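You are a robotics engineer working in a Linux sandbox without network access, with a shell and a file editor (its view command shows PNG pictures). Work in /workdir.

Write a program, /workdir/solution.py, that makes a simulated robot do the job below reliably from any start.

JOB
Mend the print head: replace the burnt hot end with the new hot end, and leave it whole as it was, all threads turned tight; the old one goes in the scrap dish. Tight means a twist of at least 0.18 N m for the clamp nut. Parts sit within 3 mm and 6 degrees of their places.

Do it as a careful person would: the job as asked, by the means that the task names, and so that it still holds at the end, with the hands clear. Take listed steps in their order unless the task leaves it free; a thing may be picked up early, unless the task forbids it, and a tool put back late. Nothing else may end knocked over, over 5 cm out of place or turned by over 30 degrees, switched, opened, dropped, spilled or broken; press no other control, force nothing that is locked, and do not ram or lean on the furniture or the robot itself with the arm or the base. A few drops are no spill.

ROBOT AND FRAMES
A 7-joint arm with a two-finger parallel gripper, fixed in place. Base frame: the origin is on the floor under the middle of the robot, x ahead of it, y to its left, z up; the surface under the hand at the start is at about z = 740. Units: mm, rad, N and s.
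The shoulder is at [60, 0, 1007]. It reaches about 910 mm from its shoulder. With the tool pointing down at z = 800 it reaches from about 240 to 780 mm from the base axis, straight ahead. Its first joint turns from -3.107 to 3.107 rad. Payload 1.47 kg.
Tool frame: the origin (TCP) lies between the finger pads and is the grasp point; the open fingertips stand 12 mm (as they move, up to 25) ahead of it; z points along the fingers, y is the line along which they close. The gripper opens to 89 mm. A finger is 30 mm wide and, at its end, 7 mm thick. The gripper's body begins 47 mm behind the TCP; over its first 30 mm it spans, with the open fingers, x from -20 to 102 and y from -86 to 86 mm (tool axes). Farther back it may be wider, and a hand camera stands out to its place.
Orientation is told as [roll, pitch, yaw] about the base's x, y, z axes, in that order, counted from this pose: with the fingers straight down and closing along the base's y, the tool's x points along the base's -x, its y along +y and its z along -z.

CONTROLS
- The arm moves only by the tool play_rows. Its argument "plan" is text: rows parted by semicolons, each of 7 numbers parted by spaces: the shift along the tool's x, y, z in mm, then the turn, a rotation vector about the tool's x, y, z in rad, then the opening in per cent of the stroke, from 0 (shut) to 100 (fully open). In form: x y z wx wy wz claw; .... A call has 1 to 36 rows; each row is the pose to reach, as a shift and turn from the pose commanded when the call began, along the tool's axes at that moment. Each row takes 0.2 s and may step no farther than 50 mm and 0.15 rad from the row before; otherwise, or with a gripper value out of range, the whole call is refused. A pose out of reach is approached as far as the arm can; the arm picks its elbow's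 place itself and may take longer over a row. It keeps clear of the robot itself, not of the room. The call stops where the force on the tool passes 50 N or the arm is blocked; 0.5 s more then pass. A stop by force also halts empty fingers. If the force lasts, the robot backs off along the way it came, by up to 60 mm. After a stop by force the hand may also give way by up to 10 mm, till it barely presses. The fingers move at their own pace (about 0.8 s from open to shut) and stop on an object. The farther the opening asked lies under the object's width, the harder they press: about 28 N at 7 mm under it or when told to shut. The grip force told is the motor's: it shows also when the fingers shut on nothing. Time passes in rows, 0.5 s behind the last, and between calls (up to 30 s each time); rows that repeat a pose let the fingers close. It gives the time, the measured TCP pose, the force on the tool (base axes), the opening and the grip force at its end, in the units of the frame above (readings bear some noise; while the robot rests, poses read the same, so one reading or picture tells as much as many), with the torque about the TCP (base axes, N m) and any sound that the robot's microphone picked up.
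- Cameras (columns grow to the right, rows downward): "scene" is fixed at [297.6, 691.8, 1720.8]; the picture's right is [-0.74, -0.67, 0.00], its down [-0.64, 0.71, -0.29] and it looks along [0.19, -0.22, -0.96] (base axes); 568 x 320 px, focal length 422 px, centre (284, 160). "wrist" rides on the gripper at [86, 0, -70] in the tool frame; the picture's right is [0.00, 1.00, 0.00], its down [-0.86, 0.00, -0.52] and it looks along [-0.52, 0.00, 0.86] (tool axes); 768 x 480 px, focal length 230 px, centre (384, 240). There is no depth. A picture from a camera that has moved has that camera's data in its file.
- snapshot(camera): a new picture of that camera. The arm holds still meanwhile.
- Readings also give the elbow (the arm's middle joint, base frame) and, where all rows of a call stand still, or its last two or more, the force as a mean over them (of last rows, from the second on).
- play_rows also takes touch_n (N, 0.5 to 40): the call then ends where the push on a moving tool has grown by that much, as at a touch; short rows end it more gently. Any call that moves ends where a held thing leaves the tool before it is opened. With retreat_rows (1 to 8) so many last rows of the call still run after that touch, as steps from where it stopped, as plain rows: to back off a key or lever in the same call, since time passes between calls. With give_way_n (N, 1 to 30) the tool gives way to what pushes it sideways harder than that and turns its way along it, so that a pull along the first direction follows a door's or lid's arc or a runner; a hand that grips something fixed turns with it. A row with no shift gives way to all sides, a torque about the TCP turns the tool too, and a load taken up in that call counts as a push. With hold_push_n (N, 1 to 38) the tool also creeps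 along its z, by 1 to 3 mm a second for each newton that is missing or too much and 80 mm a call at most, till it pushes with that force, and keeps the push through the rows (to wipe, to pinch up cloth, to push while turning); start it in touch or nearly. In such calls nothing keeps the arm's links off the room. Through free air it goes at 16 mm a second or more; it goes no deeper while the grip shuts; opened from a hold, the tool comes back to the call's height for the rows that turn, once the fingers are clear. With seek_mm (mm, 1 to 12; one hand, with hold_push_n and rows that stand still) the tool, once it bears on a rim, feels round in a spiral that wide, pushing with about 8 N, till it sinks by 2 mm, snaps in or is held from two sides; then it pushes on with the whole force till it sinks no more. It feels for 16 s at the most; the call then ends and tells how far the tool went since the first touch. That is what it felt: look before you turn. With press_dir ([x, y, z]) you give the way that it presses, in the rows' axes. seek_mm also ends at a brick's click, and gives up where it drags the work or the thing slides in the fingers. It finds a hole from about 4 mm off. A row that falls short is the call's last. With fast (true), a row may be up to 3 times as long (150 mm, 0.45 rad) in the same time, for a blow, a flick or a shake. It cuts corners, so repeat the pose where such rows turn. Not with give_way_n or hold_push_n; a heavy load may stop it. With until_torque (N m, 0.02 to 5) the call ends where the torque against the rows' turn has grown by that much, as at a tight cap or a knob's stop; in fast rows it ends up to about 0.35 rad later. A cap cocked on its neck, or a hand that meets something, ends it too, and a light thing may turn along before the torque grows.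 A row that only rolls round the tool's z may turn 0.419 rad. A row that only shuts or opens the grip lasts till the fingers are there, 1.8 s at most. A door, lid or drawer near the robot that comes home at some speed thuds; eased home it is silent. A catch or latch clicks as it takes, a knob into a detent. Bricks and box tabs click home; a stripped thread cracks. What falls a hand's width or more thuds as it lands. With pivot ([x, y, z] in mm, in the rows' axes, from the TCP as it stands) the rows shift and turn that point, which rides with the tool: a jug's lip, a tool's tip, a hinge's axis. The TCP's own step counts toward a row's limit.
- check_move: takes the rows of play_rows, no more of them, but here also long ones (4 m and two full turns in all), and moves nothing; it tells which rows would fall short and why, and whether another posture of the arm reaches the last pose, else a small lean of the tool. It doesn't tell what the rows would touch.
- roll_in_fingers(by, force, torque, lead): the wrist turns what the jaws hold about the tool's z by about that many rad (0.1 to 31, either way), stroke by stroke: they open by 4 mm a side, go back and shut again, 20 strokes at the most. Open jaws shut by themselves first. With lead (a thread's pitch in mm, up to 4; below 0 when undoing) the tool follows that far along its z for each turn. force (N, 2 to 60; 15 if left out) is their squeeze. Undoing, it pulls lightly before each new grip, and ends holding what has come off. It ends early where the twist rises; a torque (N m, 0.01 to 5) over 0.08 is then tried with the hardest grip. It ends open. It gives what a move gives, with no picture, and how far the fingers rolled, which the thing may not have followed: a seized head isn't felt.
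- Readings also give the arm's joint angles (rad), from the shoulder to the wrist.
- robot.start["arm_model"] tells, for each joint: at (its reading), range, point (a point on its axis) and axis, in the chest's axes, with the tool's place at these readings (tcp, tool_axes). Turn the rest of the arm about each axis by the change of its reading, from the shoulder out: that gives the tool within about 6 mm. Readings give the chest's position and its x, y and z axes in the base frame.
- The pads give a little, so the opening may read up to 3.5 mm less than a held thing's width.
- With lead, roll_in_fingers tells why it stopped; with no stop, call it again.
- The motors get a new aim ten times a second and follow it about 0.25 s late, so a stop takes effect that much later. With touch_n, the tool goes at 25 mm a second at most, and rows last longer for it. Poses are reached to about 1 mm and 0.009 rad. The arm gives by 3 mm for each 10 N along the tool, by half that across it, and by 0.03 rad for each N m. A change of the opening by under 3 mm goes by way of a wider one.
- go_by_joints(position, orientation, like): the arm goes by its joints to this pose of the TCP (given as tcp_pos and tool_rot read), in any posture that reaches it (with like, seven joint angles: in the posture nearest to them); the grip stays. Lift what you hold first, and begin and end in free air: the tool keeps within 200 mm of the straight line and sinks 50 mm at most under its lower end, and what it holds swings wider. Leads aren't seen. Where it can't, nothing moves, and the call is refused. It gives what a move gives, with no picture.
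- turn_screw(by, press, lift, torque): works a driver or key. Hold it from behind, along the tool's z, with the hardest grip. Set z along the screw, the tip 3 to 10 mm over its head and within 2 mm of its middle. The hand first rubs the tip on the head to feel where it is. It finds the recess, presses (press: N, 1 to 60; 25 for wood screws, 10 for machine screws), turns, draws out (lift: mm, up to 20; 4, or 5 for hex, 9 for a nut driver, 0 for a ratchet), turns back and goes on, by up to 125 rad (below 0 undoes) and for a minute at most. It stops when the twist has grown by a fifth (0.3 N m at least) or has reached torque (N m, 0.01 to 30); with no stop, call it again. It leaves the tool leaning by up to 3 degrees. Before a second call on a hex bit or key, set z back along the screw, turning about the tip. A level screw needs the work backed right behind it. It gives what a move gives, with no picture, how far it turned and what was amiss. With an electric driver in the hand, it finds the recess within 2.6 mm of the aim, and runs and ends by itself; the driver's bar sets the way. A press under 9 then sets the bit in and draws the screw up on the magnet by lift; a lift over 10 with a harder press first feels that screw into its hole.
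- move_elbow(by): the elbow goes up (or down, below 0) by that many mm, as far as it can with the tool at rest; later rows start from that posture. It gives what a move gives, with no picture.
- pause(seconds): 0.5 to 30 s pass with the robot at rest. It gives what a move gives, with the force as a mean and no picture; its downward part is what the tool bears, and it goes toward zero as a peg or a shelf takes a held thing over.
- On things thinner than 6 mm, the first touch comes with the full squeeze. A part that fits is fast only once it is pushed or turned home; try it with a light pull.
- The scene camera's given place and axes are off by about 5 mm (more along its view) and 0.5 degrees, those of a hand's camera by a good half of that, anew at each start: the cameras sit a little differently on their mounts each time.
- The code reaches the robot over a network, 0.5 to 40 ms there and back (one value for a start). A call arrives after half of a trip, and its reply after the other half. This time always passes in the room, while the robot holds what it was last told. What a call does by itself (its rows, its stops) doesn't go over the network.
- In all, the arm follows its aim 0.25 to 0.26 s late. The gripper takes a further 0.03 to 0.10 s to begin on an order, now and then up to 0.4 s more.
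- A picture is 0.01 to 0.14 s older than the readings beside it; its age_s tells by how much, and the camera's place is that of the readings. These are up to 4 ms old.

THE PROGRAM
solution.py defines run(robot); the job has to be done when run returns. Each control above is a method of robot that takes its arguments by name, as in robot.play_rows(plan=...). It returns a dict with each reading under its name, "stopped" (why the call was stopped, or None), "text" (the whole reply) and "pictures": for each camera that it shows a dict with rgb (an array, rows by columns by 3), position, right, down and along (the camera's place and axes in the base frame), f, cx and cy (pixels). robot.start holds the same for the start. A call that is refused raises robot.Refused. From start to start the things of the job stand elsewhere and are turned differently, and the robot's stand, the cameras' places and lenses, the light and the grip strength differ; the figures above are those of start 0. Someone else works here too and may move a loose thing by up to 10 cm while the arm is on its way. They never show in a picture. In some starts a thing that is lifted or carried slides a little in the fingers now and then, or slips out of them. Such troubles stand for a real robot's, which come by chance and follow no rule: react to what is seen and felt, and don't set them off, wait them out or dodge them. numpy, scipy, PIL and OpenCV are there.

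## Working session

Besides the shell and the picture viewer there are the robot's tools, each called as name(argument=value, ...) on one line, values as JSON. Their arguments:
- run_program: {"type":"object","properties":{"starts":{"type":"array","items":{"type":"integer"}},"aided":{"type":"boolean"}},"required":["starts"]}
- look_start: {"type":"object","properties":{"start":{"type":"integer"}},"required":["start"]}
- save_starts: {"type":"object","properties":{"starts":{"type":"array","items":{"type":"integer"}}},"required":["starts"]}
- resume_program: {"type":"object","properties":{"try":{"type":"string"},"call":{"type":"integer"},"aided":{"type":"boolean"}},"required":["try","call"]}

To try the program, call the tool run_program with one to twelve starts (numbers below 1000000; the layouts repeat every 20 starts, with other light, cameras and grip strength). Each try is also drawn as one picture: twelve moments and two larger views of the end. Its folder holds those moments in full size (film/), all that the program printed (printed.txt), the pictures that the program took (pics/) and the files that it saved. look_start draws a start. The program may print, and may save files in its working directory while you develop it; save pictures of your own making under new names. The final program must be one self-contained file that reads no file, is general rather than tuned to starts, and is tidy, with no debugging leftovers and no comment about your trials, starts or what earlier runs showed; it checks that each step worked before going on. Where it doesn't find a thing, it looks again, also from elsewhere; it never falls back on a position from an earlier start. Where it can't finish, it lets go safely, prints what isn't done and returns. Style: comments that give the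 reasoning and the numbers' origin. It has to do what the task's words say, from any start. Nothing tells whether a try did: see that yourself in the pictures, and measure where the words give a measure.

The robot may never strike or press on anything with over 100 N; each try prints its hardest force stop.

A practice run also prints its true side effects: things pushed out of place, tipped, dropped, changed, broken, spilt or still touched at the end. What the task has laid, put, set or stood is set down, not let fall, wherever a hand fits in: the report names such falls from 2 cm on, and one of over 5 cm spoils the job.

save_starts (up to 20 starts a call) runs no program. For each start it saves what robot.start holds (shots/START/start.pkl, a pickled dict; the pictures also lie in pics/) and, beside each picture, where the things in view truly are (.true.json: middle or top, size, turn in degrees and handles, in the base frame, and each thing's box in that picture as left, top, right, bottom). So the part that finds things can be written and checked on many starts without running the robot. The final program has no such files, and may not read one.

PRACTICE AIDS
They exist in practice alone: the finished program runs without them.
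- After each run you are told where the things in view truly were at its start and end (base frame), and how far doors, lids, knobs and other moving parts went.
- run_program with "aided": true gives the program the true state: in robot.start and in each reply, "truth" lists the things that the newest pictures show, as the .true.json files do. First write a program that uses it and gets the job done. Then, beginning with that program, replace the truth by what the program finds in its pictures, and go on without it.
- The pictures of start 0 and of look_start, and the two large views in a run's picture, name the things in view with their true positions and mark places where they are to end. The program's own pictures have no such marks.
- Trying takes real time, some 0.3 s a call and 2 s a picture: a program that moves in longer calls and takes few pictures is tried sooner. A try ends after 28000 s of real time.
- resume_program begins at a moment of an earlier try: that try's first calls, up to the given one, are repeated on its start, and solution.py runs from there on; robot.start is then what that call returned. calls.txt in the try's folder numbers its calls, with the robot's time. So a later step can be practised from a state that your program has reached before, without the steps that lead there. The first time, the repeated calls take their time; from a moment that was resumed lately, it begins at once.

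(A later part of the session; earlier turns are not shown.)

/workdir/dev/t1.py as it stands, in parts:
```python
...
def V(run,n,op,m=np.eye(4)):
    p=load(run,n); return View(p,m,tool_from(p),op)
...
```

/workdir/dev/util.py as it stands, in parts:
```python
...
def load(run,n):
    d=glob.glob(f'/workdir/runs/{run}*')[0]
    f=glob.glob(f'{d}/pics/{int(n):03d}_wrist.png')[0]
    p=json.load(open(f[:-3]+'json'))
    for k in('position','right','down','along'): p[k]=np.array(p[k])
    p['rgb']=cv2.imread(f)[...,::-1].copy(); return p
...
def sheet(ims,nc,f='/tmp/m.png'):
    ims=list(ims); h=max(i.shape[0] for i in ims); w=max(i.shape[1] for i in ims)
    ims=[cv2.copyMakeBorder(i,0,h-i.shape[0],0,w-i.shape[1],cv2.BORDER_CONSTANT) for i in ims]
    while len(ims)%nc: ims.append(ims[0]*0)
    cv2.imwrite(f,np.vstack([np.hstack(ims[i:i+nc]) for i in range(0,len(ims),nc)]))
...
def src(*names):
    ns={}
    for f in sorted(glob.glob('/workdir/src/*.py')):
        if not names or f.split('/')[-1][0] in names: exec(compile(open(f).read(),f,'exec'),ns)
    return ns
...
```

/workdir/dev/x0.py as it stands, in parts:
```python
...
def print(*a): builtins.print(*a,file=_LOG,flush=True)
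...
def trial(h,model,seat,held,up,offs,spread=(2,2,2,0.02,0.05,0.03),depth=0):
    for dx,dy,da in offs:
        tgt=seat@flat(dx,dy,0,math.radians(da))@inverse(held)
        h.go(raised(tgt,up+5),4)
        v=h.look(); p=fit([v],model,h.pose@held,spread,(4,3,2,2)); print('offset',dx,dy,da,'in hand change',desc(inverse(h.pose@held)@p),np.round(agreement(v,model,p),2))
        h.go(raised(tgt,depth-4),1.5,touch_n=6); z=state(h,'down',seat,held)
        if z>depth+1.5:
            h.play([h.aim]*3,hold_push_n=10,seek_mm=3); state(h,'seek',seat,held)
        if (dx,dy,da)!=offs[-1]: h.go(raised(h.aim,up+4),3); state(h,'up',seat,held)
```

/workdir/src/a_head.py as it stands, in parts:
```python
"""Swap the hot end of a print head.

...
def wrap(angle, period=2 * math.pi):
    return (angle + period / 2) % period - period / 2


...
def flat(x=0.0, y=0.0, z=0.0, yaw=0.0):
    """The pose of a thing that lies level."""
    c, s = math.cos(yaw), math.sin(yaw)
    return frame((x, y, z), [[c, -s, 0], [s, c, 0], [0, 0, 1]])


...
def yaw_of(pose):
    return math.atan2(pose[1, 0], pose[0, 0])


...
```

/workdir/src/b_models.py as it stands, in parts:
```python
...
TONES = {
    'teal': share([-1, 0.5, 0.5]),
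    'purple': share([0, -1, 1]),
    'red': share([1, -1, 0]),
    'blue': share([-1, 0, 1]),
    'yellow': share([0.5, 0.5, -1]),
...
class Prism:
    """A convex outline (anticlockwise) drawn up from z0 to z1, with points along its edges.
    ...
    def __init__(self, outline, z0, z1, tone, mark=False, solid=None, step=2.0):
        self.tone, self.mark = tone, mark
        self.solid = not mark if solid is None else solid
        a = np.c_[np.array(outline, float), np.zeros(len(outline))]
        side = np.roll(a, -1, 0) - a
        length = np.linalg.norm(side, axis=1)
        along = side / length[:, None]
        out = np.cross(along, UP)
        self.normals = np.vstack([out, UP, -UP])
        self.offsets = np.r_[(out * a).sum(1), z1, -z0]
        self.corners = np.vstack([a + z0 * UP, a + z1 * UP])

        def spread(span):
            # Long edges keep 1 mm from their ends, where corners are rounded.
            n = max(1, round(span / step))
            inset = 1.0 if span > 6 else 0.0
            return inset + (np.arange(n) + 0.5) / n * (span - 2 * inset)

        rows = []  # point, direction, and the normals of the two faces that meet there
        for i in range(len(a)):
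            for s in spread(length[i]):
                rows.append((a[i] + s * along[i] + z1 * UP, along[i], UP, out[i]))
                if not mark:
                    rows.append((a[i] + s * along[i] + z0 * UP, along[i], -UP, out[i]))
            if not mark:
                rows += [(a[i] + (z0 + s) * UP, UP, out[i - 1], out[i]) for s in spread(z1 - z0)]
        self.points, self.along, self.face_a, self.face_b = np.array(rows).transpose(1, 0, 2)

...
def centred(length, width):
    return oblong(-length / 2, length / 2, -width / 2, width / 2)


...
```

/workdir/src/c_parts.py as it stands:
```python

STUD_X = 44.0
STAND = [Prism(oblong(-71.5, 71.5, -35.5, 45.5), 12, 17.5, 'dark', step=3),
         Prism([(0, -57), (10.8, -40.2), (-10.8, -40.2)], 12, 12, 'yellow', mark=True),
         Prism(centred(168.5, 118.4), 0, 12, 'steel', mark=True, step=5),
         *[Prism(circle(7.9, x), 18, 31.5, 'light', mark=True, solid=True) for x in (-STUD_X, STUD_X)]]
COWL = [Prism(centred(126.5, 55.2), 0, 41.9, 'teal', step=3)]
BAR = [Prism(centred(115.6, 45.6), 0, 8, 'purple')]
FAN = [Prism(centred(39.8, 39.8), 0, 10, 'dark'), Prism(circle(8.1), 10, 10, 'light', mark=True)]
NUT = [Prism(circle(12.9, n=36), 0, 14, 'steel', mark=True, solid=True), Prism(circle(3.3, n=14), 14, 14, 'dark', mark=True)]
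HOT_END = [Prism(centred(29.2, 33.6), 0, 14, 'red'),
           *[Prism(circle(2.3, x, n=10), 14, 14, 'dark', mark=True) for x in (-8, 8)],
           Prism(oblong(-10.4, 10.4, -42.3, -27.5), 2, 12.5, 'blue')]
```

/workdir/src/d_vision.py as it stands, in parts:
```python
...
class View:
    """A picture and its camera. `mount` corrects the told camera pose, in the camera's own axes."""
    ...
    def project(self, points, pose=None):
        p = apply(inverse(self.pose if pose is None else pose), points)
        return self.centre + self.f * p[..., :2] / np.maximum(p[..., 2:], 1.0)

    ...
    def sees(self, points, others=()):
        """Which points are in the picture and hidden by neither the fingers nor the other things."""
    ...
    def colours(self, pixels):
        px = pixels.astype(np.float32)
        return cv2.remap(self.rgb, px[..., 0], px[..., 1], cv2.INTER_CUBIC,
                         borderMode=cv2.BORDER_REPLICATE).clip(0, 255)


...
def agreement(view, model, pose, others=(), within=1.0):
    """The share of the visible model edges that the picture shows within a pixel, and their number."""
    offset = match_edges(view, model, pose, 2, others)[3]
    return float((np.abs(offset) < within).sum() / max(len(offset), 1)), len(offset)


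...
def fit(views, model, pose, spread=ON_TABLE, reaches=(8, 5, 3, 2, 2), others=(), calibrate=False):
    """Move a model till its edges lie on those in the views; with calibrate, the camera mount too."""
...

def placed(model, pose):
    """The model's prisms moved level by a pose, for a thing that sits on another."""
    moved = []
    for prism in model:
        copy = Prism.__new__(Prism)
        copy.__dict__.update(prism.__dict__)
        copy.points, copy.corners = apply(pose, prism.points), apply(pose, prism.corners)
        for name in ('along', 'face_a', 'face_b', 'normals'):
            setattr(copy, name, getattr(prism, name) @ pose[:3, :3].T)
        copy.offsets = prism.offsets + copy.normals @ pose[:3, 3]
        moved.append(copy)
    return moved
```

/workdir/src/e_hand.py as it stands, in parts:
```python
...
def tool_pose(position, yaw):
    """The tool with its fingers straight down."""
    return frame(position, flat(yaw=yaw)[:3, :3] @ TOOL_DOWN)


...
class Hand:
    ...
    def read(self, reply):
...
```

```bash
cd /workdir; d=$(ls -d runs/* | tail -1); echo $d; grep -v '  up ' $d/log.txt | sed 's/in hand change/ih/; s/stopped in row/row/; s/the tool went since the first touch/went/; s/it sank and bears again, or is held from two sides; the commanded pose is now the measured one/sank/; s/print head //' | cut -c1-330; tail -1 $d/calls.txt
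```

```text
runs/012_start1
roll 960.9 [498.7 -21.  807. ] [-0.003, -0.023, -2.897] F [-0.02 -0.03  0.19] T [0.04, -0.01, -0.05] 5.6 -0.265 fingers rolled: 3.84 | strokes: 2 | stopped: the grip shut on nothing
   TR stand [522.0, 13.0, 765.0] -127.0 0
   TR clamp nut [449.0, -94.0, 747.0] 65.0 0
   TR clamp nut [400.0, 200.0, 747.0] 86.0 0
stand [521.    13.12 740.  ] yaw -126.9 tilt 0.0 (0.9114391143911439, 271)
take [399.77 199.98 740.  ] yaw -90.0 tilt 0.0 -> [398.2  200.06 740.  ] yaw -90.0 tilt 0.0 25.9 (0.9772727272727273, 44)
  hover t 973.0 err [-0.19 -0.11 15.7 ] yaw 0.2 tilt 0.0 F [ 0.4  0.  -0.6] T [0.01, 0.04, 0.0] 
  down t 975.3 err [-0.48 -0.71  5.8 ] yaw 0.2 tilt 0.0 F [-0.5  0.   0.3] T [0.0, -0.03, -0.05] row 9: touch
  push t 977.4 err [-0.49 -0.63  5.8 ] yaw 0.2 tilt 0.1 F [-4.17  0.27  5.86] T [-0.02, 0.05, -0.03] 
   TR stand [521.0, 14.0, 765.0] -127.0 0
   TR clamp nut [449.0, -94.0, 747.0] 65.0 0
   TR clamp nut [548.0, 49.0, 793.0] 49.0 0
spin 978.9 [547.3  49.4 814.7] [0.0, -0.005, 2.567] F [-3.4  1.4  4.8] T [0.01, -0.01, 0.0] 25.9 0.658 
gripped 984.4 [548.7  48.  812.7] [0.0, 0.0, -0.717] F [1.33 0.37 0.34] T [0.01, -0.04, -0.02] 26.3 -2.194 
spin 986.5 [546.8  49.3 812. ] [0.0, -0.009, 2.562] F [-3.7  1.3  1.7] T [-0.06, 0.06, -0.01] 26.3 0.656 
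   TR stand [521.0, 14.0, 765.0] -127.0 0
   TR clamp nut [449.0, -94.0, 747.0] 65.0 0
   TR clamp nut [548.0, 49.0, 792.0] 151.0 0
gripped 992.1 [548.9  47.7 811.6] [0.002, 0.0, -0.717] F [ 1.11  1.27 -0.19] T [0.05, -0.05, 0.01] 25.0 -2.196 
spin 994.2 [546.8  49.6 811. ] [0.0, -0.007, 2.569] F [-2.3  3.  -0.4] T [0.05, -0.01, -0.03] 25.0 0.651 
gripped 999.2 [548.1  48.4 811.3] [0.004, 0.005, -0.717] F [0.77 0.78 0.14] T [0.02, -0.02, -0.02] 25.7 -2.199 
spin 1001.3 [547.4  49.1 810.9] [-0.005, -0.007, 2.564] F [-0.7  2.9  0.4] T [0.05, 0.04, 0.01] 25.7 0.649 
gripped 1007.0 [547.6  49.1 811. ] [0.005, 0.003, -0.717] F [ 1.82  1.48 -0.2 ] T [0.03, -0.05, -0.02] 26.1 -2.201 
spin 1009.2 [548.   48.4 810.5] [-0.006, 0.0, 2.559] F [ 4.1  2.4 -0.4] T [-0.07, 0.03, 0.02] 26.1 0.656 
   TR stand [521.0, 14.0, 765.0] -127.0 0
   TR clamp nut [449.0, -94.0, 747.0] 65.0 0
   TR clamp nut [548.0, 49.0, 791.0] -6.0 0
gripped 1014.6 [548.4  48.2 810.5] [0.002, 0.002, -0.718] F [ 1.49  1.16 -0.07] T [0.0, -0.02, 0.0] 25.6 -2.196 
spin 1016.7 [547.2  49.2 810.1] [-0.005, -0.003, 2.562] F [-1.9  4.1  2. ] T [0.01, -0.01, 0.02] 25.6 0.653 
gripped 1022.3 [548.1  48.6 809.9] [0.0, 0.0, -0.712] F [ 0.67  0.83 -0.12] T [0.01, -0.02, 0.0] 25.1 -2.197 
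spin 1024.4 [547.4  49.  809.4] [0.0, 0.0, 2.566] F [-0.9  3.1  1.5] T [-0.03, 0.0, 0.0] 25.1 0.656 
gripped 1029.6 [547.8  48.6 809.3] [0.003, 0.004, -0.717] F [ 0.75  0.7  -0.05] T [-0.03, -0.08, 0.0] 25.6 -2.197 
spin 1031.7 [547.4  48.9 808.6] [-0.003, 0.0, 2.566] F [-0.1  1.2 -0.3] T [0.01, -0.01, -0.03] 25.6 0.651 
   TR stand [521.0, 14.0, 765.0] -127.0 0
   TR clamp nut [449.0, -94.0, 747.0] 65.0 0
   TR clamp nut [548.0, 49.0, 789.0] -162.0 0
gripped 1036.9 [547.6  48.6 809.4] [0.002, 0.0, -0.717] F [0.93 0.36 0.42] T [0.09, -0.01, -0.01] 25.9 -2.194 
spin 1039.0 [547.6  48.9 808.9] [-0.005, -0.004, 2.56] F [0.2 3.3 0.1] T [0.02, -0.01, 0.04] 25.9 0.649 
   TR stand [521.0, 14.0, 765.0] -127.0 0
   TR clamp nut [449.0, -94.0, 747.0] 65.0 0
   TR clamp nut [548.0, 49.0, 789.0] 26.0 0
roll 1090.2 [548.   48.7 806.5] [-0.002, -0.01, 2.848] F [ 0.1  -0.08 -0.12] T [-0.01, -0.02, 0.0] 37.9 0.38 fingers rolled: 12.636 | strokes: 6 | stopped: the twist at the wrist rose to the torque asked for
   TR stand [521.0, 14.0, 765.0] -127.0 0
   TR clamp nut [449.0, -94.0, 747.0] 65.0 0
   TR clamp nut [548.0, 49.0, 787.0] -2.0 0
stand [520.97  13.29 740.  ] yaw -126.7 tilt 0.0 (0.9040590405904059, 271)
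take [400.7  119.98 740.  ] yaw -89.6 tilt 0.0 -> [399.43 120.04 740.  ] yaw -89.4 tilt 0.0 40.2 (0.9014084507042254, 71)
offset 0 0 0 ih [0.77 0.05 0.  ] yaw -0.1 tilt 0.0 [ 0.76 70.  ]
  down t 1108.3 err [-0.07  0.76 -0.2 ] yaw 0.1 tilt 0.1 F [0.6 0.2 0.1] T [0.0, 0.02, 0.0] row 14: touch
offset 1 0 0 ih [0.57 0.06 0.  ] yaw -0.3 tilt 0.0 [ 0.89 70.  ]
  down t 1113.4 err [ 0.79  0.22 -0.2 ] yaw 0.1 tilt 0.1 F [ 0.4 -0.6  0. ] T [0.01, -0.01, -0.03] row 14: touch
offset 0 1.5 0 ih [0.69 0.16 0.  ] yaw -0.3 tilt 0.0 [ 0.9 70. ]
  down t 1119.3 err [ 0.19  1.03 -0.2 ] yaw 0.1 tilt 0.1 F [-0.5  0.4  0.5] T [0.04, -0.02, 0.01] row 13: touch
offset 0 0 4 ih [ 0.56 -0.27  0.  ] yaw -0.1 tilt 0.0 [ 0.83 71.  ]
  down t 1124.1 err [-0.73  0.47  7.9 ] yaw 3.9 tilt 0.3 F [-0.2  0.7  0.1] T [0.02, 0.03, 0.03] row 8: touch
  seek t 1141.2 err [-7.67  4.02  7.6 ] yaw 1.2 tilt 0.7 F [0.08 0.66 7.73] T [0.19, 0.06, 0.0] went: [6.2, 2.6, 0.0]
offset 0 0 0 ih [0.52 0.03 0.  ] yaw -0.2 tilt 0.0 [ 0.79 70.  ]
  down t 1146.2 err [ 1.02 -0.68  7.9 ] yaw -0.8 tilt 0.3 F [ 0.7 -0.6  0.5] T [0.0, 0.02, 0.02] row 6: touch
  seek t 1163.9 err [ 0.12 -0.77 -0.1 ] yaw 0.1 tilt 0.5 F [0.12 0.65 7.34] T [-0.05, -0.16, -0.03] went: [-0.4, 1.0, 0.0]
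  push t 1165.5 err [ 0.12 -0.77 -0.1 ] yaw 0.1 tilt 0.5 F [-3.11 -3.09 11.54] T [-0.05, -0.17, -0.05] 
stand [519.83  13.57 740.  ] yaw -126.9 tilt 0.0 (0.9114391143911439, 271)
   TR stand [520.0, 14.0, 765.0] -127.0 0
   TR cooling fan [520.0, 14.0, 785.0] -127.0 0
   TR fan cowl [351.0, 1.0, 761.0] -90.0 0
take [350.29   1.08 740.  ] yaw -89.9 tilt 0.0 -> [350.87   0.42 740.  ] yaw -90.0 tilt 0.0 55.7 (1.0, 123)
offset 1.5 0 0 ih [0.2  0.25 0.  ] yaw 0.1 tilt 0.0 [  0.98 124.  ]
  down t 1186.5 err [-0.08  0.18 -0.1 ] yaw 0.1 tilt 0.1 F [ 2.5  1.4 -1. ] T [-0.03, -0.17, -0.01] heard: snap | row 12: touch
offset 0 1.5 0 ih [-0.06  0.01  0.  ] yaw 0.1 tilt 0.0 [  0.99 123.  ]
  down t 1194.9 err [ 0.4   1.49 21.7 ] yaw -0.4 tilt 0.1 F [ 0.1 -0.1 -0.6] T [0.03, 0.01, -0.02] row 16: touch
  seek t 1202.0 err [ 0.8  -1.16 -0.  ] yaw 0.4 tilt 0.1 F [-1.84  0.78  5.96] T [-0.02, 0.0, -0.03] went: [-2.4, 1.4, -21.3] | heard: snap | row 3: sank
offset 0 0 0 ih [0.39 0.52 0.  ] yaw 0.1 tilt 0.0 [  0.91 123.  ]
  down t 1214.1 err [ 0.81 -1.09  0.1 ] yaw -0.0 tilt 0.2 F [-2.6 -0.5 -0.2] T [-0.04, -0.12, 0.06] heard: snap | row 12: touch
  push t 1215.6 err [ 0.75 -1.01  0.1 ] yaw -0.1 tilt 0.2 F [-10.67  -1.09  13.45] T [-0.06, 0.16, 0.03] 
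stand [518.43  13.35 740.  ] yaw -126.8 tilt 0.0 (0.9255813953488372, 215)
   TR stand [519.0, 14.0, 765.0] -127.0 0
   TR cooling fan [519.0, 13.0, 785.0] -127.0 0
   TR fan cowl [519.0, 14.0, 779.0] -127.0 0
498 1220.2 s snapshot
```

```bash
cd /workdir/dev; cat > t4.py <<'E'
from t1 import *
import os
m=np.load('mount1.npy'); r=math.radians
fs=sorted(int(os.path.basename(f)[:3]) for f in glob.glob('/workdir/runs/011*/pics/*wrist.png'))
st=flat(525.4,12.6,740,r(-125.5)); out=[]
for n in fs[-5:]:
    v=V('011',n,26,m); st=fit([v],STAND,st,others=[(BAR,st@flat(0,0,32))]); print(n,st[:2,3],round(math.degrees(yaw_of(st)),2),'stud',(st@flat(44))[:2,3],'tcp',v.tool[:3,3])
    out.append(cv2.resize(v.rgb[215:345,325:445,::-1].astype(np.uint8),None,fx=3,fy=3,interpolation=cv2.INTER_CUBIC))
sheet(out,5)
E
python3 t4.py; grep '  up ' ../runs/011*/log.txt | tail -4 | cut -c1-150
```

```text
391 [525.482  12.814] -125.57 stud [499.888 -22.976] tcp [498.099 -22.218 825.116]
396 [521.636  12.23 ] -126.92 stud [495.205 -22.947] tcp [498.316 -23.779 827.528]
401 [521.152  12.691] -127.43 stud [494.41 -22.25] tcp [501.167 -25.136 826.628]
406 [521.391  12.813] -127.43 stud [494.648 -22.128] tcp [498.246 -26.614 826.814]
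411 [521.042  12.953] -127.62 stud [494.181 -21.897] tcp [499.411 -23.668 826.638]
  up t 833.2 err [-0.4  -0.04 23.79] yaw -0.6 tilt 0.5 F [ 0.4 -0.7 -0.1] T [-0.01, -0.02, 0.0] 
  up t 877.2 err [ 0.69 -4.16 20.6 ] yaw 0.0 tilt 0.2 F [-0.1 -0.2  0.5] T [0.03, -0.03, -0.04] 
  up t 886.9 err [-1.14  4.42 19.8 ] yaw 0.0 tilt 0.3 F [0.1 0.1 0. ] T [-0.02, 0.02, 0.0] 
  up t 899.1 err [ 1.6  -4.85 20.2 ] yaw 0.0 tilt 0.3 F [-0.2 -0.6  0.3] T [0.0, 0.02, -0.01] 
```

View /tmp/m.png

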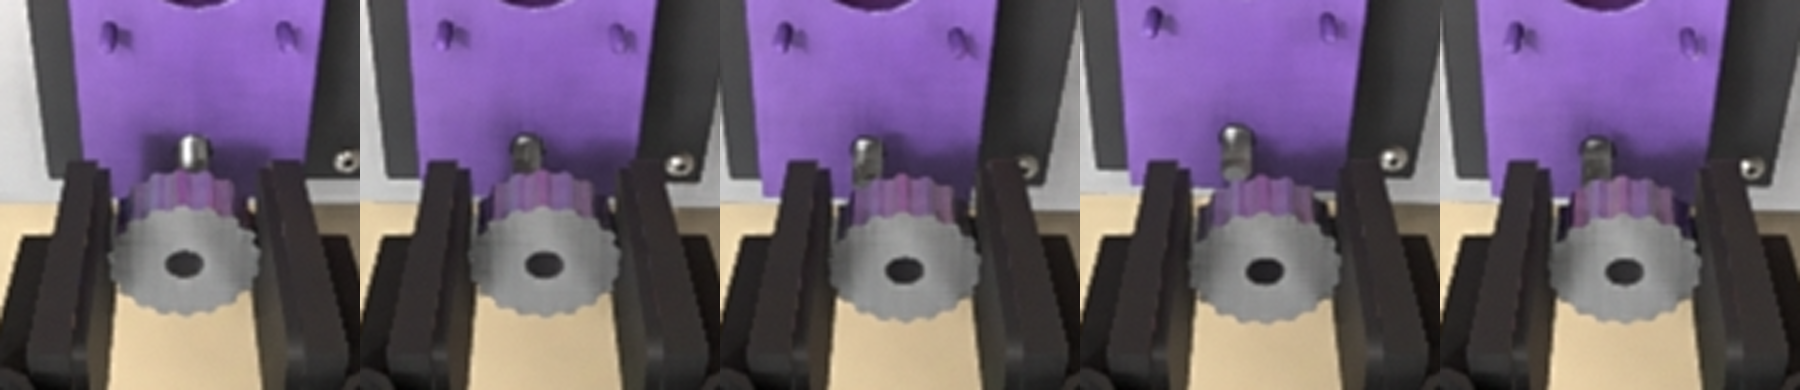

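```bash
cd /workdir; python3 - <<'E'
s=open('src/b_models.py').read()
s=s.replace("""        self.tone, self.mark = tone, mark
""","""        self.outline, self.top, self.tone, self.mark = np.array(outline, float), z1, tone, mark
""")
open('src/b_models.py','w').write(s)
s=open('src/d_vision.py').read()
s=s[:s.index('def placed(')]
s+='''def level_grid(centre, half, cell, z):
    """Points on the level z round a centre, as rows (y) by columns (x)."""
    ticks = np.arange(-half, half + cell / 2, cell)
    x, y = np.meshgrid(centre[0] + ticks, centre[1] + ticks)
    return np.stack([x, y, np.full_like(x, z)], -1)


def from_above(view, grid, others=()):
    """The picture's colours at a grid's points, and which of the points are seen."""
    coarse = grid[::3, ::3]
    seen = view.sees(coarse.reshape(-1, 3), others).reshape(coarse.shape[:2])
    seen = seen.repeat(3, 0).repeat(3, 1)[:grid.shape[0], :grid.shape[1]]
    return view.colours(view.project(grid)), ndimage.binary_erosion(seen, iterations=2)


def candidates(view, model, z, centre, half, period, others=(), count=5):
    """Likely level poses of a model with its foot at z: where its patches stand out in their tones."""
    size = max(np.ptp(prism.outline, axis=0).max() for prism in model if prism.tone)
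    cell = max(1.0, size / 60, half / 200)
    grid = level_grid(centre, half, cell, z + model[0].top)
    rgb, seen = from_above(view, grid, others)
    if not seen.any():
        return []
    tones = {}
    for name in {prism.tone for prism in model if prism.tone}:
        tone = TONES[name](rgb)
        tones[name] = np.where(seen, tone, np.median(tone[seen])).astype(np.float32)
    n = int((max(np.abs(prism.outline).max() for prism in model) * 1.3 + 10) / cell)
    yaws = np.arange(0, period, 0.2) if period else [0.0]
    scores = np.zeros((len(yaws), *seen.shape), np.float32)
    for score, yaw in zip(scores, yaws):
        for prism in model:
            if prism.tone is None or np.ptp(prism.outline, axis=0).max() < 4 * cell:
                continue
            inside = np.zeros((2 * n + 1, 2 * n + 1), np.uint8)
            corners = prism.outline @ flat(yaw=yaw)[:2, :2].T / cell + n
            cv2.fillConvexPoly(inside, np.round(corners * 16).astype(np.int32), 1, shift=4)
            band = ndimage.binary_dilation(inside, iterations=max(2, round(size / 8 / cell))) & (inside == 0)
            kernel = (inside / inside.sum() - band / band.sum()).astype(np.float32)
            # The root makes all the patches count, so that one garish patch alone can't win.
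            score += np.sqrt(np.maximum(cv2.filter2D(tones[prism.tone], -1, kernel), 0))
    best = np.where(seen, scores.max(0), 0)
    poses = []
    while len(poses) < count and best.max() > 0:
        row, column = np.unravel_index(best.argmax(), best.shape)
        poses.append(flat(*grid[row, column, :2], z, yaws[scores[:, row, column].argmax()]))
        best[np.linalg.norm(grid - grid[row, column], axis=-1) < size / 2] = 0
    return poses


def bare_table(view, grid, seeds):
    """Which grid points the view shows as bare table, and which it sees at all.

    Shade and glare change the table's colour gradually, while things and the
    table's own rim have sharp edges: so it is the smooth region round the seeds.
    """
    rgb = cv2.GaussianBlur(view.rgb, (0, 0), 1.2)
    log = np.log(rgb + 40)
    slope = np.hypot(*np.gradient(log, axis=(0, 1))).max(-1)
    painted = np.max([TONES[name](rgb) - least for name, least in
                      (('teal', 0.03), ('purple', 0.03), ('red', 0.2), ('blue', 0.03))], 0) > 0
    rough = ndimage.binary_dilation((slope > 0.028) | painted | (rgb.max(-1) < 45))
    px = view.project(grid).astype(np.float32)
    seen = from_above(view, grid)[1]
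    smooth = seen & (cv2.remap(rough.astype(np.float32), px[..., 0], px[..., 1], cv2.INTER_LINEAR) < 0.1)
    # Narrow necks are cut, lest the region leak through a weak stretch of an edge.
    labels, _ = ndimage.label(ndimage.binary_opening(smooth, iterations=4))
    votes = np.bincount(labels[seeds], minlength=2)
    votes[0] = 0
    return np.isin(labels, np.flatnonzero(votes > 0.3 * votes.max())), seen

'''
open('src/d_vision.py','w').write(s)
E
cat >> src/c_parts.py <<'E'
DISH = [Prism(centred(122, 82), 0, 28, 'red', step=4)]
HEAD = [Prism(centred(126.5, 55.2), 18, 59.9, 'teal', step=3), *STAND[:3]]
E
cat > dev/t5.py <<'E'
from util import *
import pickle,time,sys
S=src(); globals().update(S)
np.set_printoptions(precision=1,suppress=True,linewidth=150)
out=[]
for i in range(20):
    s=pickle.load(open(f'/workdir/shots/{i}/start.pkl','rb'))
    T={}
    for c in('scene','wrist'):
        for t in json.load(open(f'/workdir/shots/{i}/pics/000_{c}.true.json'))['things']: T[t['name']]=t
    tool=tool_pose(s['tcp_pos'],0)
    vs=[View(s['pictures']['scene']),View(s['pictures']['wrist'],np.eye(4),tool,s['opening'])]
    line=f'{i:2d}'; t0=time.time()
    for name,model,z,per in(('fan cowl',COWL,758,math.pi),('new hot end',HOT_END,740,2*math.pi),('dish',DISH,740,math.pi)):
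        tr=np.array(T[name].get('centre',T[name].get('top'))[:2])
        for v in vs:
            cs=candidates(v,model,z,(560,120),480,per)
            d=[np.linalg.norm(c[:2,3]-tr) for c in cs]; k=int(np.argmin(d))
            p=fit([v],model,cs[k],reaches=(6,4,3,2)); ag=agreement(v,model,p)[0]
            line+=f' | {name[:3]} #{k} {d[k]:3.0f}>{np.linalg.norm(p[:2,3]-tr):3.0f} {wrap(yaw_of(p)-math.radians(T[name]["yaw"]),per)*57.3:4.0f} {ag:.1f}'
    print(line,f'{time.time()-t0:.1f}s',flush=True)
    st=np.array(T['fan cowl']['centre'][:2]); g=level_grid(st,400,4,740); r=np.linalg.norm(g[...,:2]-st,axis=-1)
    free,seen=bare_table(vs[1],g,(r>105)&(r<150)); rgb,_=from_above(vs[1],g)
    im=rgb[...,::-1].astype(np.uint8).copy(); im[~seen]//=3; im[free]=im[free]//2+np.array([0,110,0],np.uint8)
    out.append(cv2.resize(im[::-1],None,fx=1.6,fy=1.6))
sheet(out,5)
E
cd dev; python3 t5.py
```

```text
 0 | fan #0   2>  2   -0 1.0 | fan #0   1>  5    0 0.9 | new #1   3>  6 -150 0.5 | new #3  15> 12    1 0.8 | dis #0   3>  2   -0 0.9 | dis #0  28> 28   89 0.4 10.0s
 1 | fan #0   6> 11   -0 0.9 | fan #0   1>  0    0 1.0 | new #2  15> 23   -1 0.9 | new #1  11>  9    0 0.9 | dis #0  45> 53   46 0.3 | dis #0   5>  1   -0 0.8 8.3s
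 2 | fan #0  14> 11   -0 1.0 | fan #0   6>  3    0 0.9 | new #0  20> 20   -0 0.9 | new #1  10> 12   -0 0.8 | dis #0  15> 12   -0 0.9 | dis #0   5>  4   -1 0.8 8.4s
 3 | fan #0  13> 11    0 0.9 | fan #0   2>  4    0 0.9 | new #2   9>  9   10 0.5 | new #0  11> 12   -0 0.9 | dis #0  11> 10    0 1.0 | dis #0   2>  4    0 1.0 8.5s
 4 | fan #0  10>  7   -0 1.0 | fan #0   2>  2   -0 0.9 | new #1  12> 14   -1 0.9 | new #0  13>  9   -1 0.9 | dis #0  12>  8   -0 0.9 | dis #0   8> 15   69 0.2 7.9s
 5 | fan #0   7>  5   -0 0.9 | fan #0  14> 10    1 0.9 | new #1  16> 15   -3 0.9 | new #1 324>324 -107 0.3 | dis #0   2>  4   -0 0.9 | dis #0  28> 36  -90 0.5 8.4s
 6 | fan #0   1>  3    1 1.0 | fan #0   6>  5    0 0.9 | new #0  10>  7   -1 0.9 | new #0   9>  3    0 0.8 | dis #0   3>  1   -0 0.9 | dis #0  45> 42   89 0.4 7.7s
 7 | fan #0   9>  9   -0 1.0 | fan #0   4>  2   -0 1.0 | new #1   4>  9   -0 0.8 | new #0  10> 12    1 0.8 | dis #0  11>  9    0 0.9 | dis #0   4>  4    0 1.0 8.2s
 8 | fan #0  33> 32   84 0.5 | fan #0   7>  6   -1 0.7 | new #1   5>  5    0 0.9 | new #0  11> 10   -0 0.9 | dis #0   3>  3   -0 1.0 | dis #0  24> 33   89 0.4 8.2s
 9 | fan #0   9> 10    0 1.0 | fan #0   3>  2    0 0.7 | new #0   4>  3   -0 0.9 | new #0  11> 10    0 0.9 | dis #0  13> 11   -0 0.9 | dis #0  11>  6    1 0.7 7.9s
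10 | fan #0  10>  7   -0 0.9 | fan #0   9>  4    1 0.9 | new #1   7>  9   -0 0.8 | new #1   7>  6   -2 0.7 | dis #0  10>  9    0 0.9 | dis #3  38> 29   90 0.5 8.4s
11 | fan #0   9> 11    0 0.7 | fan #0   6>  5    0 0.9 | new #0  11> 13    1 0.9 | new #0   4>  6    0 0.9 | dis #0   5>  7    0 0.9 | dis #0  22>  4    0 1.0 7.8s
12 | fan #0  15> 12   -0 1.0 | fan #0   7>  2   -0 0.8 | new #1  10>  8  -22 0.4 | new #1   4>  8    0 0.9 | dis #0  19> 13    0 0.9 | dis #0  10>  1    1 0.8 6.8s
13 | fan #0   9>  7    0 1.0 | fan #0   2>  4    0 0.9 | new #2  10> 13   -0 1.0 | new #2   2>  8  -97 0.4 | dis #0   7>  8    0 1.0 | dis #0   8>  8    1 1.0 7.1s
14 | fan #0   1>  3   -0 0.9 | fan #0   6>  3   -0 0.9 | new #0  10>  9   -0 0.8 | new #3   2>  8  128 0.3 | dis #0   1>  3    1 1.0 | dis #4 133>137   14 0.1 8.2s
15 | fan #0  10> 15    4 0.8 | fan #0  14> 12   -0 0.9 | new #2  12> 18    0 0.9 | new #0   9>  8    1 0.8 | dis #0   9> 13   -1 0.9 | dis #0  12>  8   -0 0.6 7.7s
16 | fan #0   8> 11   -0 0.9 | fan #0   8>  4    0 0.9 | new #1  13> 17    1 0.9 | new #0   7> 12    1 0.8 | dis #0   8>  9   -1 0.9 | dis #0  63> 66  -79 0.3 8.0s
17 | fan #0   9>  6   -1 1.0 | fan #1  34> 35  -75 0.4 | new #0  10> 11    0 1.0 | new #0   5>  7   -0 0.9 | dis #0   5>  6   -1 1.0 | dis #0   2>  0    0 1.0 8.4s
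18 | fan #0  16> 13   -0 0.9 | fan #0  31> 41  -74 0.2 | new #1  15> 19   -0 0.9 | new #0   7>  9    0 0.9 | dis #0  18> 14    0 0.9 | dis #0   9>  9    1 1.0 6.8s
19 | fan #0  14> 14   -1 1.0 | fan #0   5>  6    0 1.0 | new #0  24> 26   -0 0.9 | new #0  13> 16    0 0.8 | dis #0  16> 15    1 1.0 | dis #0  67> 58  -61 0.4 7.3s
```

View /tmp/m.png

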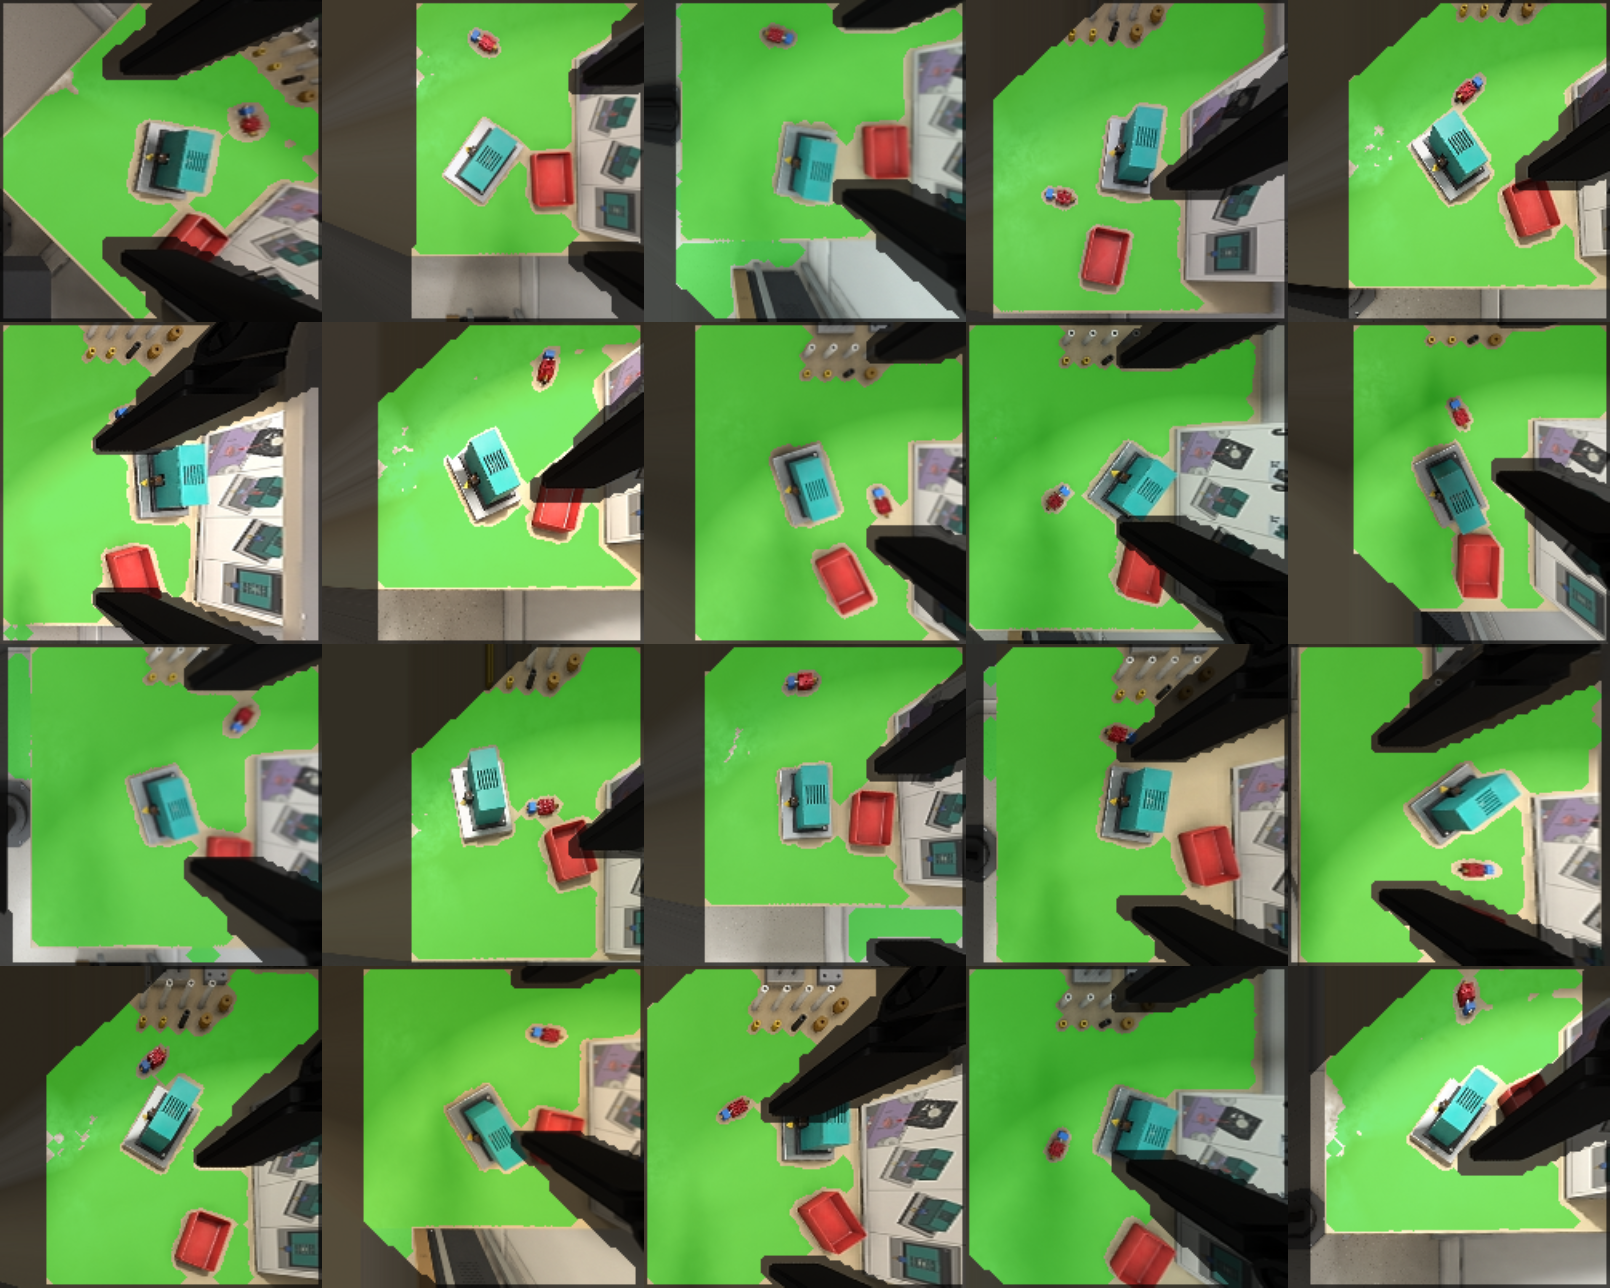

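```bash
cd /workdir && ls && ls src dev runs && cat src/a_head.py src/b_models.py src/c_parts.py
```

```text
dev
pics
runs
shots
solution.py
src
start0
tl.py
dev:
e1.py
e2.py
e3.py
e4.py
e5.py
e6.py
e7.py
geo.py
lib.py
m1.py
mont.py
mount1.npy
t1.py
t2.py
t3.py
t4.py
t5.py
util.py
x0.py
x1.py

runs:
002_start1
003_start1
004_start1
005_start1
006_start1
007_start1
008_start1
009_start1
010_start1
011_start1
012_start1

src:
a_head.py
b_models.py
c_parts.py
d_vision.py
e_hand.py
"""Swap the hot end of a print head.

The leaflet's order of assembly is hot end, clamp bar, two nuts, fan, cowl. The
program takes these off in reverse, lays them on free table, puts the burnt hot
end into the scrap dish and builds the head up again round the new one.

Every part is measured in the hand camera by fitting the edges of a small solid
model. Lengths are mm, angles rad, poses 4 x 4 matrices in the base frame.
"""
import math

import cv2
import numpy as np
from scipy import ndimage
from scipy.spatial.transform import Rotation

# ------------------------------------------------------------------ geometry

UP = np.array([0.0, 0.0, 1.0])
TOOL_DOWN = np.diag([-1.0, 1.0, -1.0])  # the tool's axes at roll = pitch = yaw = 0


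def wrap(angle, period=2 * math.pi):
    return (angle + period / 2) % period - period / 2


def frame(position=(0, 0, 0), rotation=np.eye(3)):
    pose = np.eye(4)
    pose[:3, :3], pose[:3, 3] = rotation, position
    return pose


def flat(x=0.0, y=0.0, z=0.0, yaw=0.0):
    """The pose of a thing that lies level."""
    c, s = math.cos(yaw), math.sin(yaw)
    return frame((x, y, z), [[c, -s, 0], [s, c, 0], [0, 0, 1]])


def nudge(delta):
    """A shift and a rotation vector as a pose."""
    return frame(delta[:3], Rotation.from_rotvec(delta[3:]).as_matrix())


def inverse(pose):
    return frame(-pose[:3, :3].T @ pose[:3, 3], pose[:3, :3].T)


def apply(pose, points):
    return np.asarray(points, float) @ pose[:3, :3].T + pose[:3, 3]


def yaw_of(pose):
    return math.atan2(pose[1, 0], pose[0, 0])


def tilt_of(pose):
    return math.acos(min(1.0, abs(pose[2, 2])))


def raised(pose, by):
    return flat(z=by) @ pose


def gap(a, b):
    """The level distance between two poses."""
    return float(np.linalg.norm(a[:2, 3] - b[:2, 3]))


# -------------------------------------------------------------------- models

def share(weights):
    """A colour measure that is a share of the brightness, so that shade leaves it alone."""
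    return lambda rgb: rgb @ np.array(weights, np.float32) / (rgb.sum(-1) + 30)


def lightness(rgb):
    return 0.25 * np.log(rgb.sum(-1) + 60)


# Each tone is higher on its paint than on the beige table and the grey metal.
TONES = {
    'teal': share([-1, 0.5, 0.5]),
    'purple': share([0, -1, 1]),
    'red': share([1, -1, 0]),
    'blue': share([-1, 0, 1]),
    'yellow': share([0.5, 0.5, -1]),
    'light': lightness,
    'dark': lambda rgb: -lightness(rgb),
    'steel': lambda rgb: 1.5 * share([-1, 0, 1])(rgb) + 0.5 * lightness(rgb),
}


class Prism:
    """A convex outline (anticlockwise) drawn up from z0 to z1, with points along its edges.

    A solid prism hides what is behind it and shows its silhouette. A mark (a
    hole's mouth, a label, a polished top face) shows only its rim at z1.
    """

    def __init__(self, outline, z0, z1, tone, mark=False, solid=None, step=2.0):
        self.outline, self.top, self.tone, self.mark = np.array(outline, float), z1, tone, mark
        self.solid = not mark if solid is None else solid
        a = np.c_[np.array(outline, float), np.zeros(len(outline))]
        side = np.roll(a, -1, 0) - a
        length = np.linalg.norm(side, axis=1)
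        along = side / length[:, None]
        out = np.cross(along, UP)
        self.normals = np.vstack([out, UP, -UP])
        self.offsets = np.r_[(out * a).sum(1), z1, -z0]
        self.corners = np.vstack([a + z0 * UP, a + z1 * UP])

        def spread(span):
            # Long edges keep 1 mm from their ends, where corners are rounded.
            n = max(1, round(span / step))
            inset = 1.0 if span > 6 else 0.0
            return inset + (np.arange(n) + 0.5) / n * (span - 2 * inset)

        rows = []  # point, direction, and the normals of the two faces that meet there
        for i in range(len(a)):
            for s in spread(length[i]):
                rows.append((a[i] + s * along[i] + z1 * UP, along[i], UP, out[i]))
                if not mark:
                    rows.append((a[i] + s * along[i] + z0 * UP, along[i], -UP, out[i]))
            if not mark:
                rows += [(a[i] + (z0 + s) * UP, UP, out[i - 1], out[i]) for s in spread(z1 - z0)]
        self.points, self.along, self.face_a, self.face_b = np.array(rows).transpose(1, 0, 2)

    def edges(self, eye):
        """Points, directions and outward directions of the edges seen from eye."""
        to_eye = eye - self.points
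        front_a, front_b = (to_eye * self.face_a).sum(1) > 0, (to_eye * self.face_b).sum(1) > 0
        if self.mark:
            return self.points[front_a], self.along[front_a], self.face_b[front_a]
        rim = front_a != front_b
        return self.points[rim], self.along[rim], (self.face_a + self.face_b)[rim]

    def hides(self, points, eye, skin=0.4):
        """Which points have this prism, less a skin, between them and the eye."""
        depth = points @ self.normals.T - self.offsets + skin
        rate = (eye - points) @ self.normals.T
        cross = -depth / np.where(np.abs(rate) < 1e-9, 1e-9, rate)
        enter = np.where(rate < 0, cross, 0).max(1)
        leave = np.where(rate >= 0, cross, 1).min(1)
        return np.maximum(enter, 0) < np.minimum(leave, 1)


def oblong(x0, x1, y0, y1):
    return [(x0, y0), (x1, y0), (x1, y1), (x0, y1)]


def centred(length, width):
    return oblong(-length / 2, length / 2, -width / 2, width / 2)


def circle(radius, x=0.0, y=0.0, n=20):
    r = radius / math.cos(math.pi / n)  # the sides' middles lie on the circle
    return [(x + r * math.cos(2 * math.pi * k / n), y + r * math.sin(2 * math.pi * k / n))
            for k in range(n)]


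STUD_X = 44.0
STAND = [Prism(oblong(-71.5, 71.5, -35.5, 45.5), 12, 17.5, 'dark', step=3),
         Prism([(0, -57), (10.8, -40.2), (-10.8, -40.2)], 12, 12, 'yellow', mark=True),
         Prism(centred(168.5, 118.4), 0, 12, 'steel', mark=True, step=5),
         *[Prism(circle(7.9, x), 18, 31.5, 'light', mark=True, solid=True) for x in (-STUD_X, STUD_X)]]
COWL = [Prism(centred(126.5, 55.2), 0, 41.9, 'teal', step=3)]
BAR = [Prism(centred(115.6, 45.6), 0, 8, 'purple')]
FAN = [Prism(centred(39.8, 39.8), 0, 10, 'dark'), Prism(circle(8.1), 10, 10, 'light', mark=True)]
NUT = [Prism(circle(12.9, n=36), 0, 14, 'steel', mark=True, solid=True), Prism(circle(3.3, n=14), 14, 14, 'dark', mark=True)]
HOT_END = [Prism(centred(29.2, 33.6), 0, 14, 'red'),
           *[Prism(circle(2.3, x, n=10), 14, 14, 'dark', mark=True) for x in (-8, 8)],
           Prism(oblong(-10.4, 10.4, -42.3, -27.5), 2, 12.5, 'blue')]
DISH = [Prism(centred(122, 82), 0, 28, 'red', step=4)]
HEAD = [Prism(centred(126.5, 55.2), 18, 59.9, 'teal', step=3), *STAND[:3]]
```

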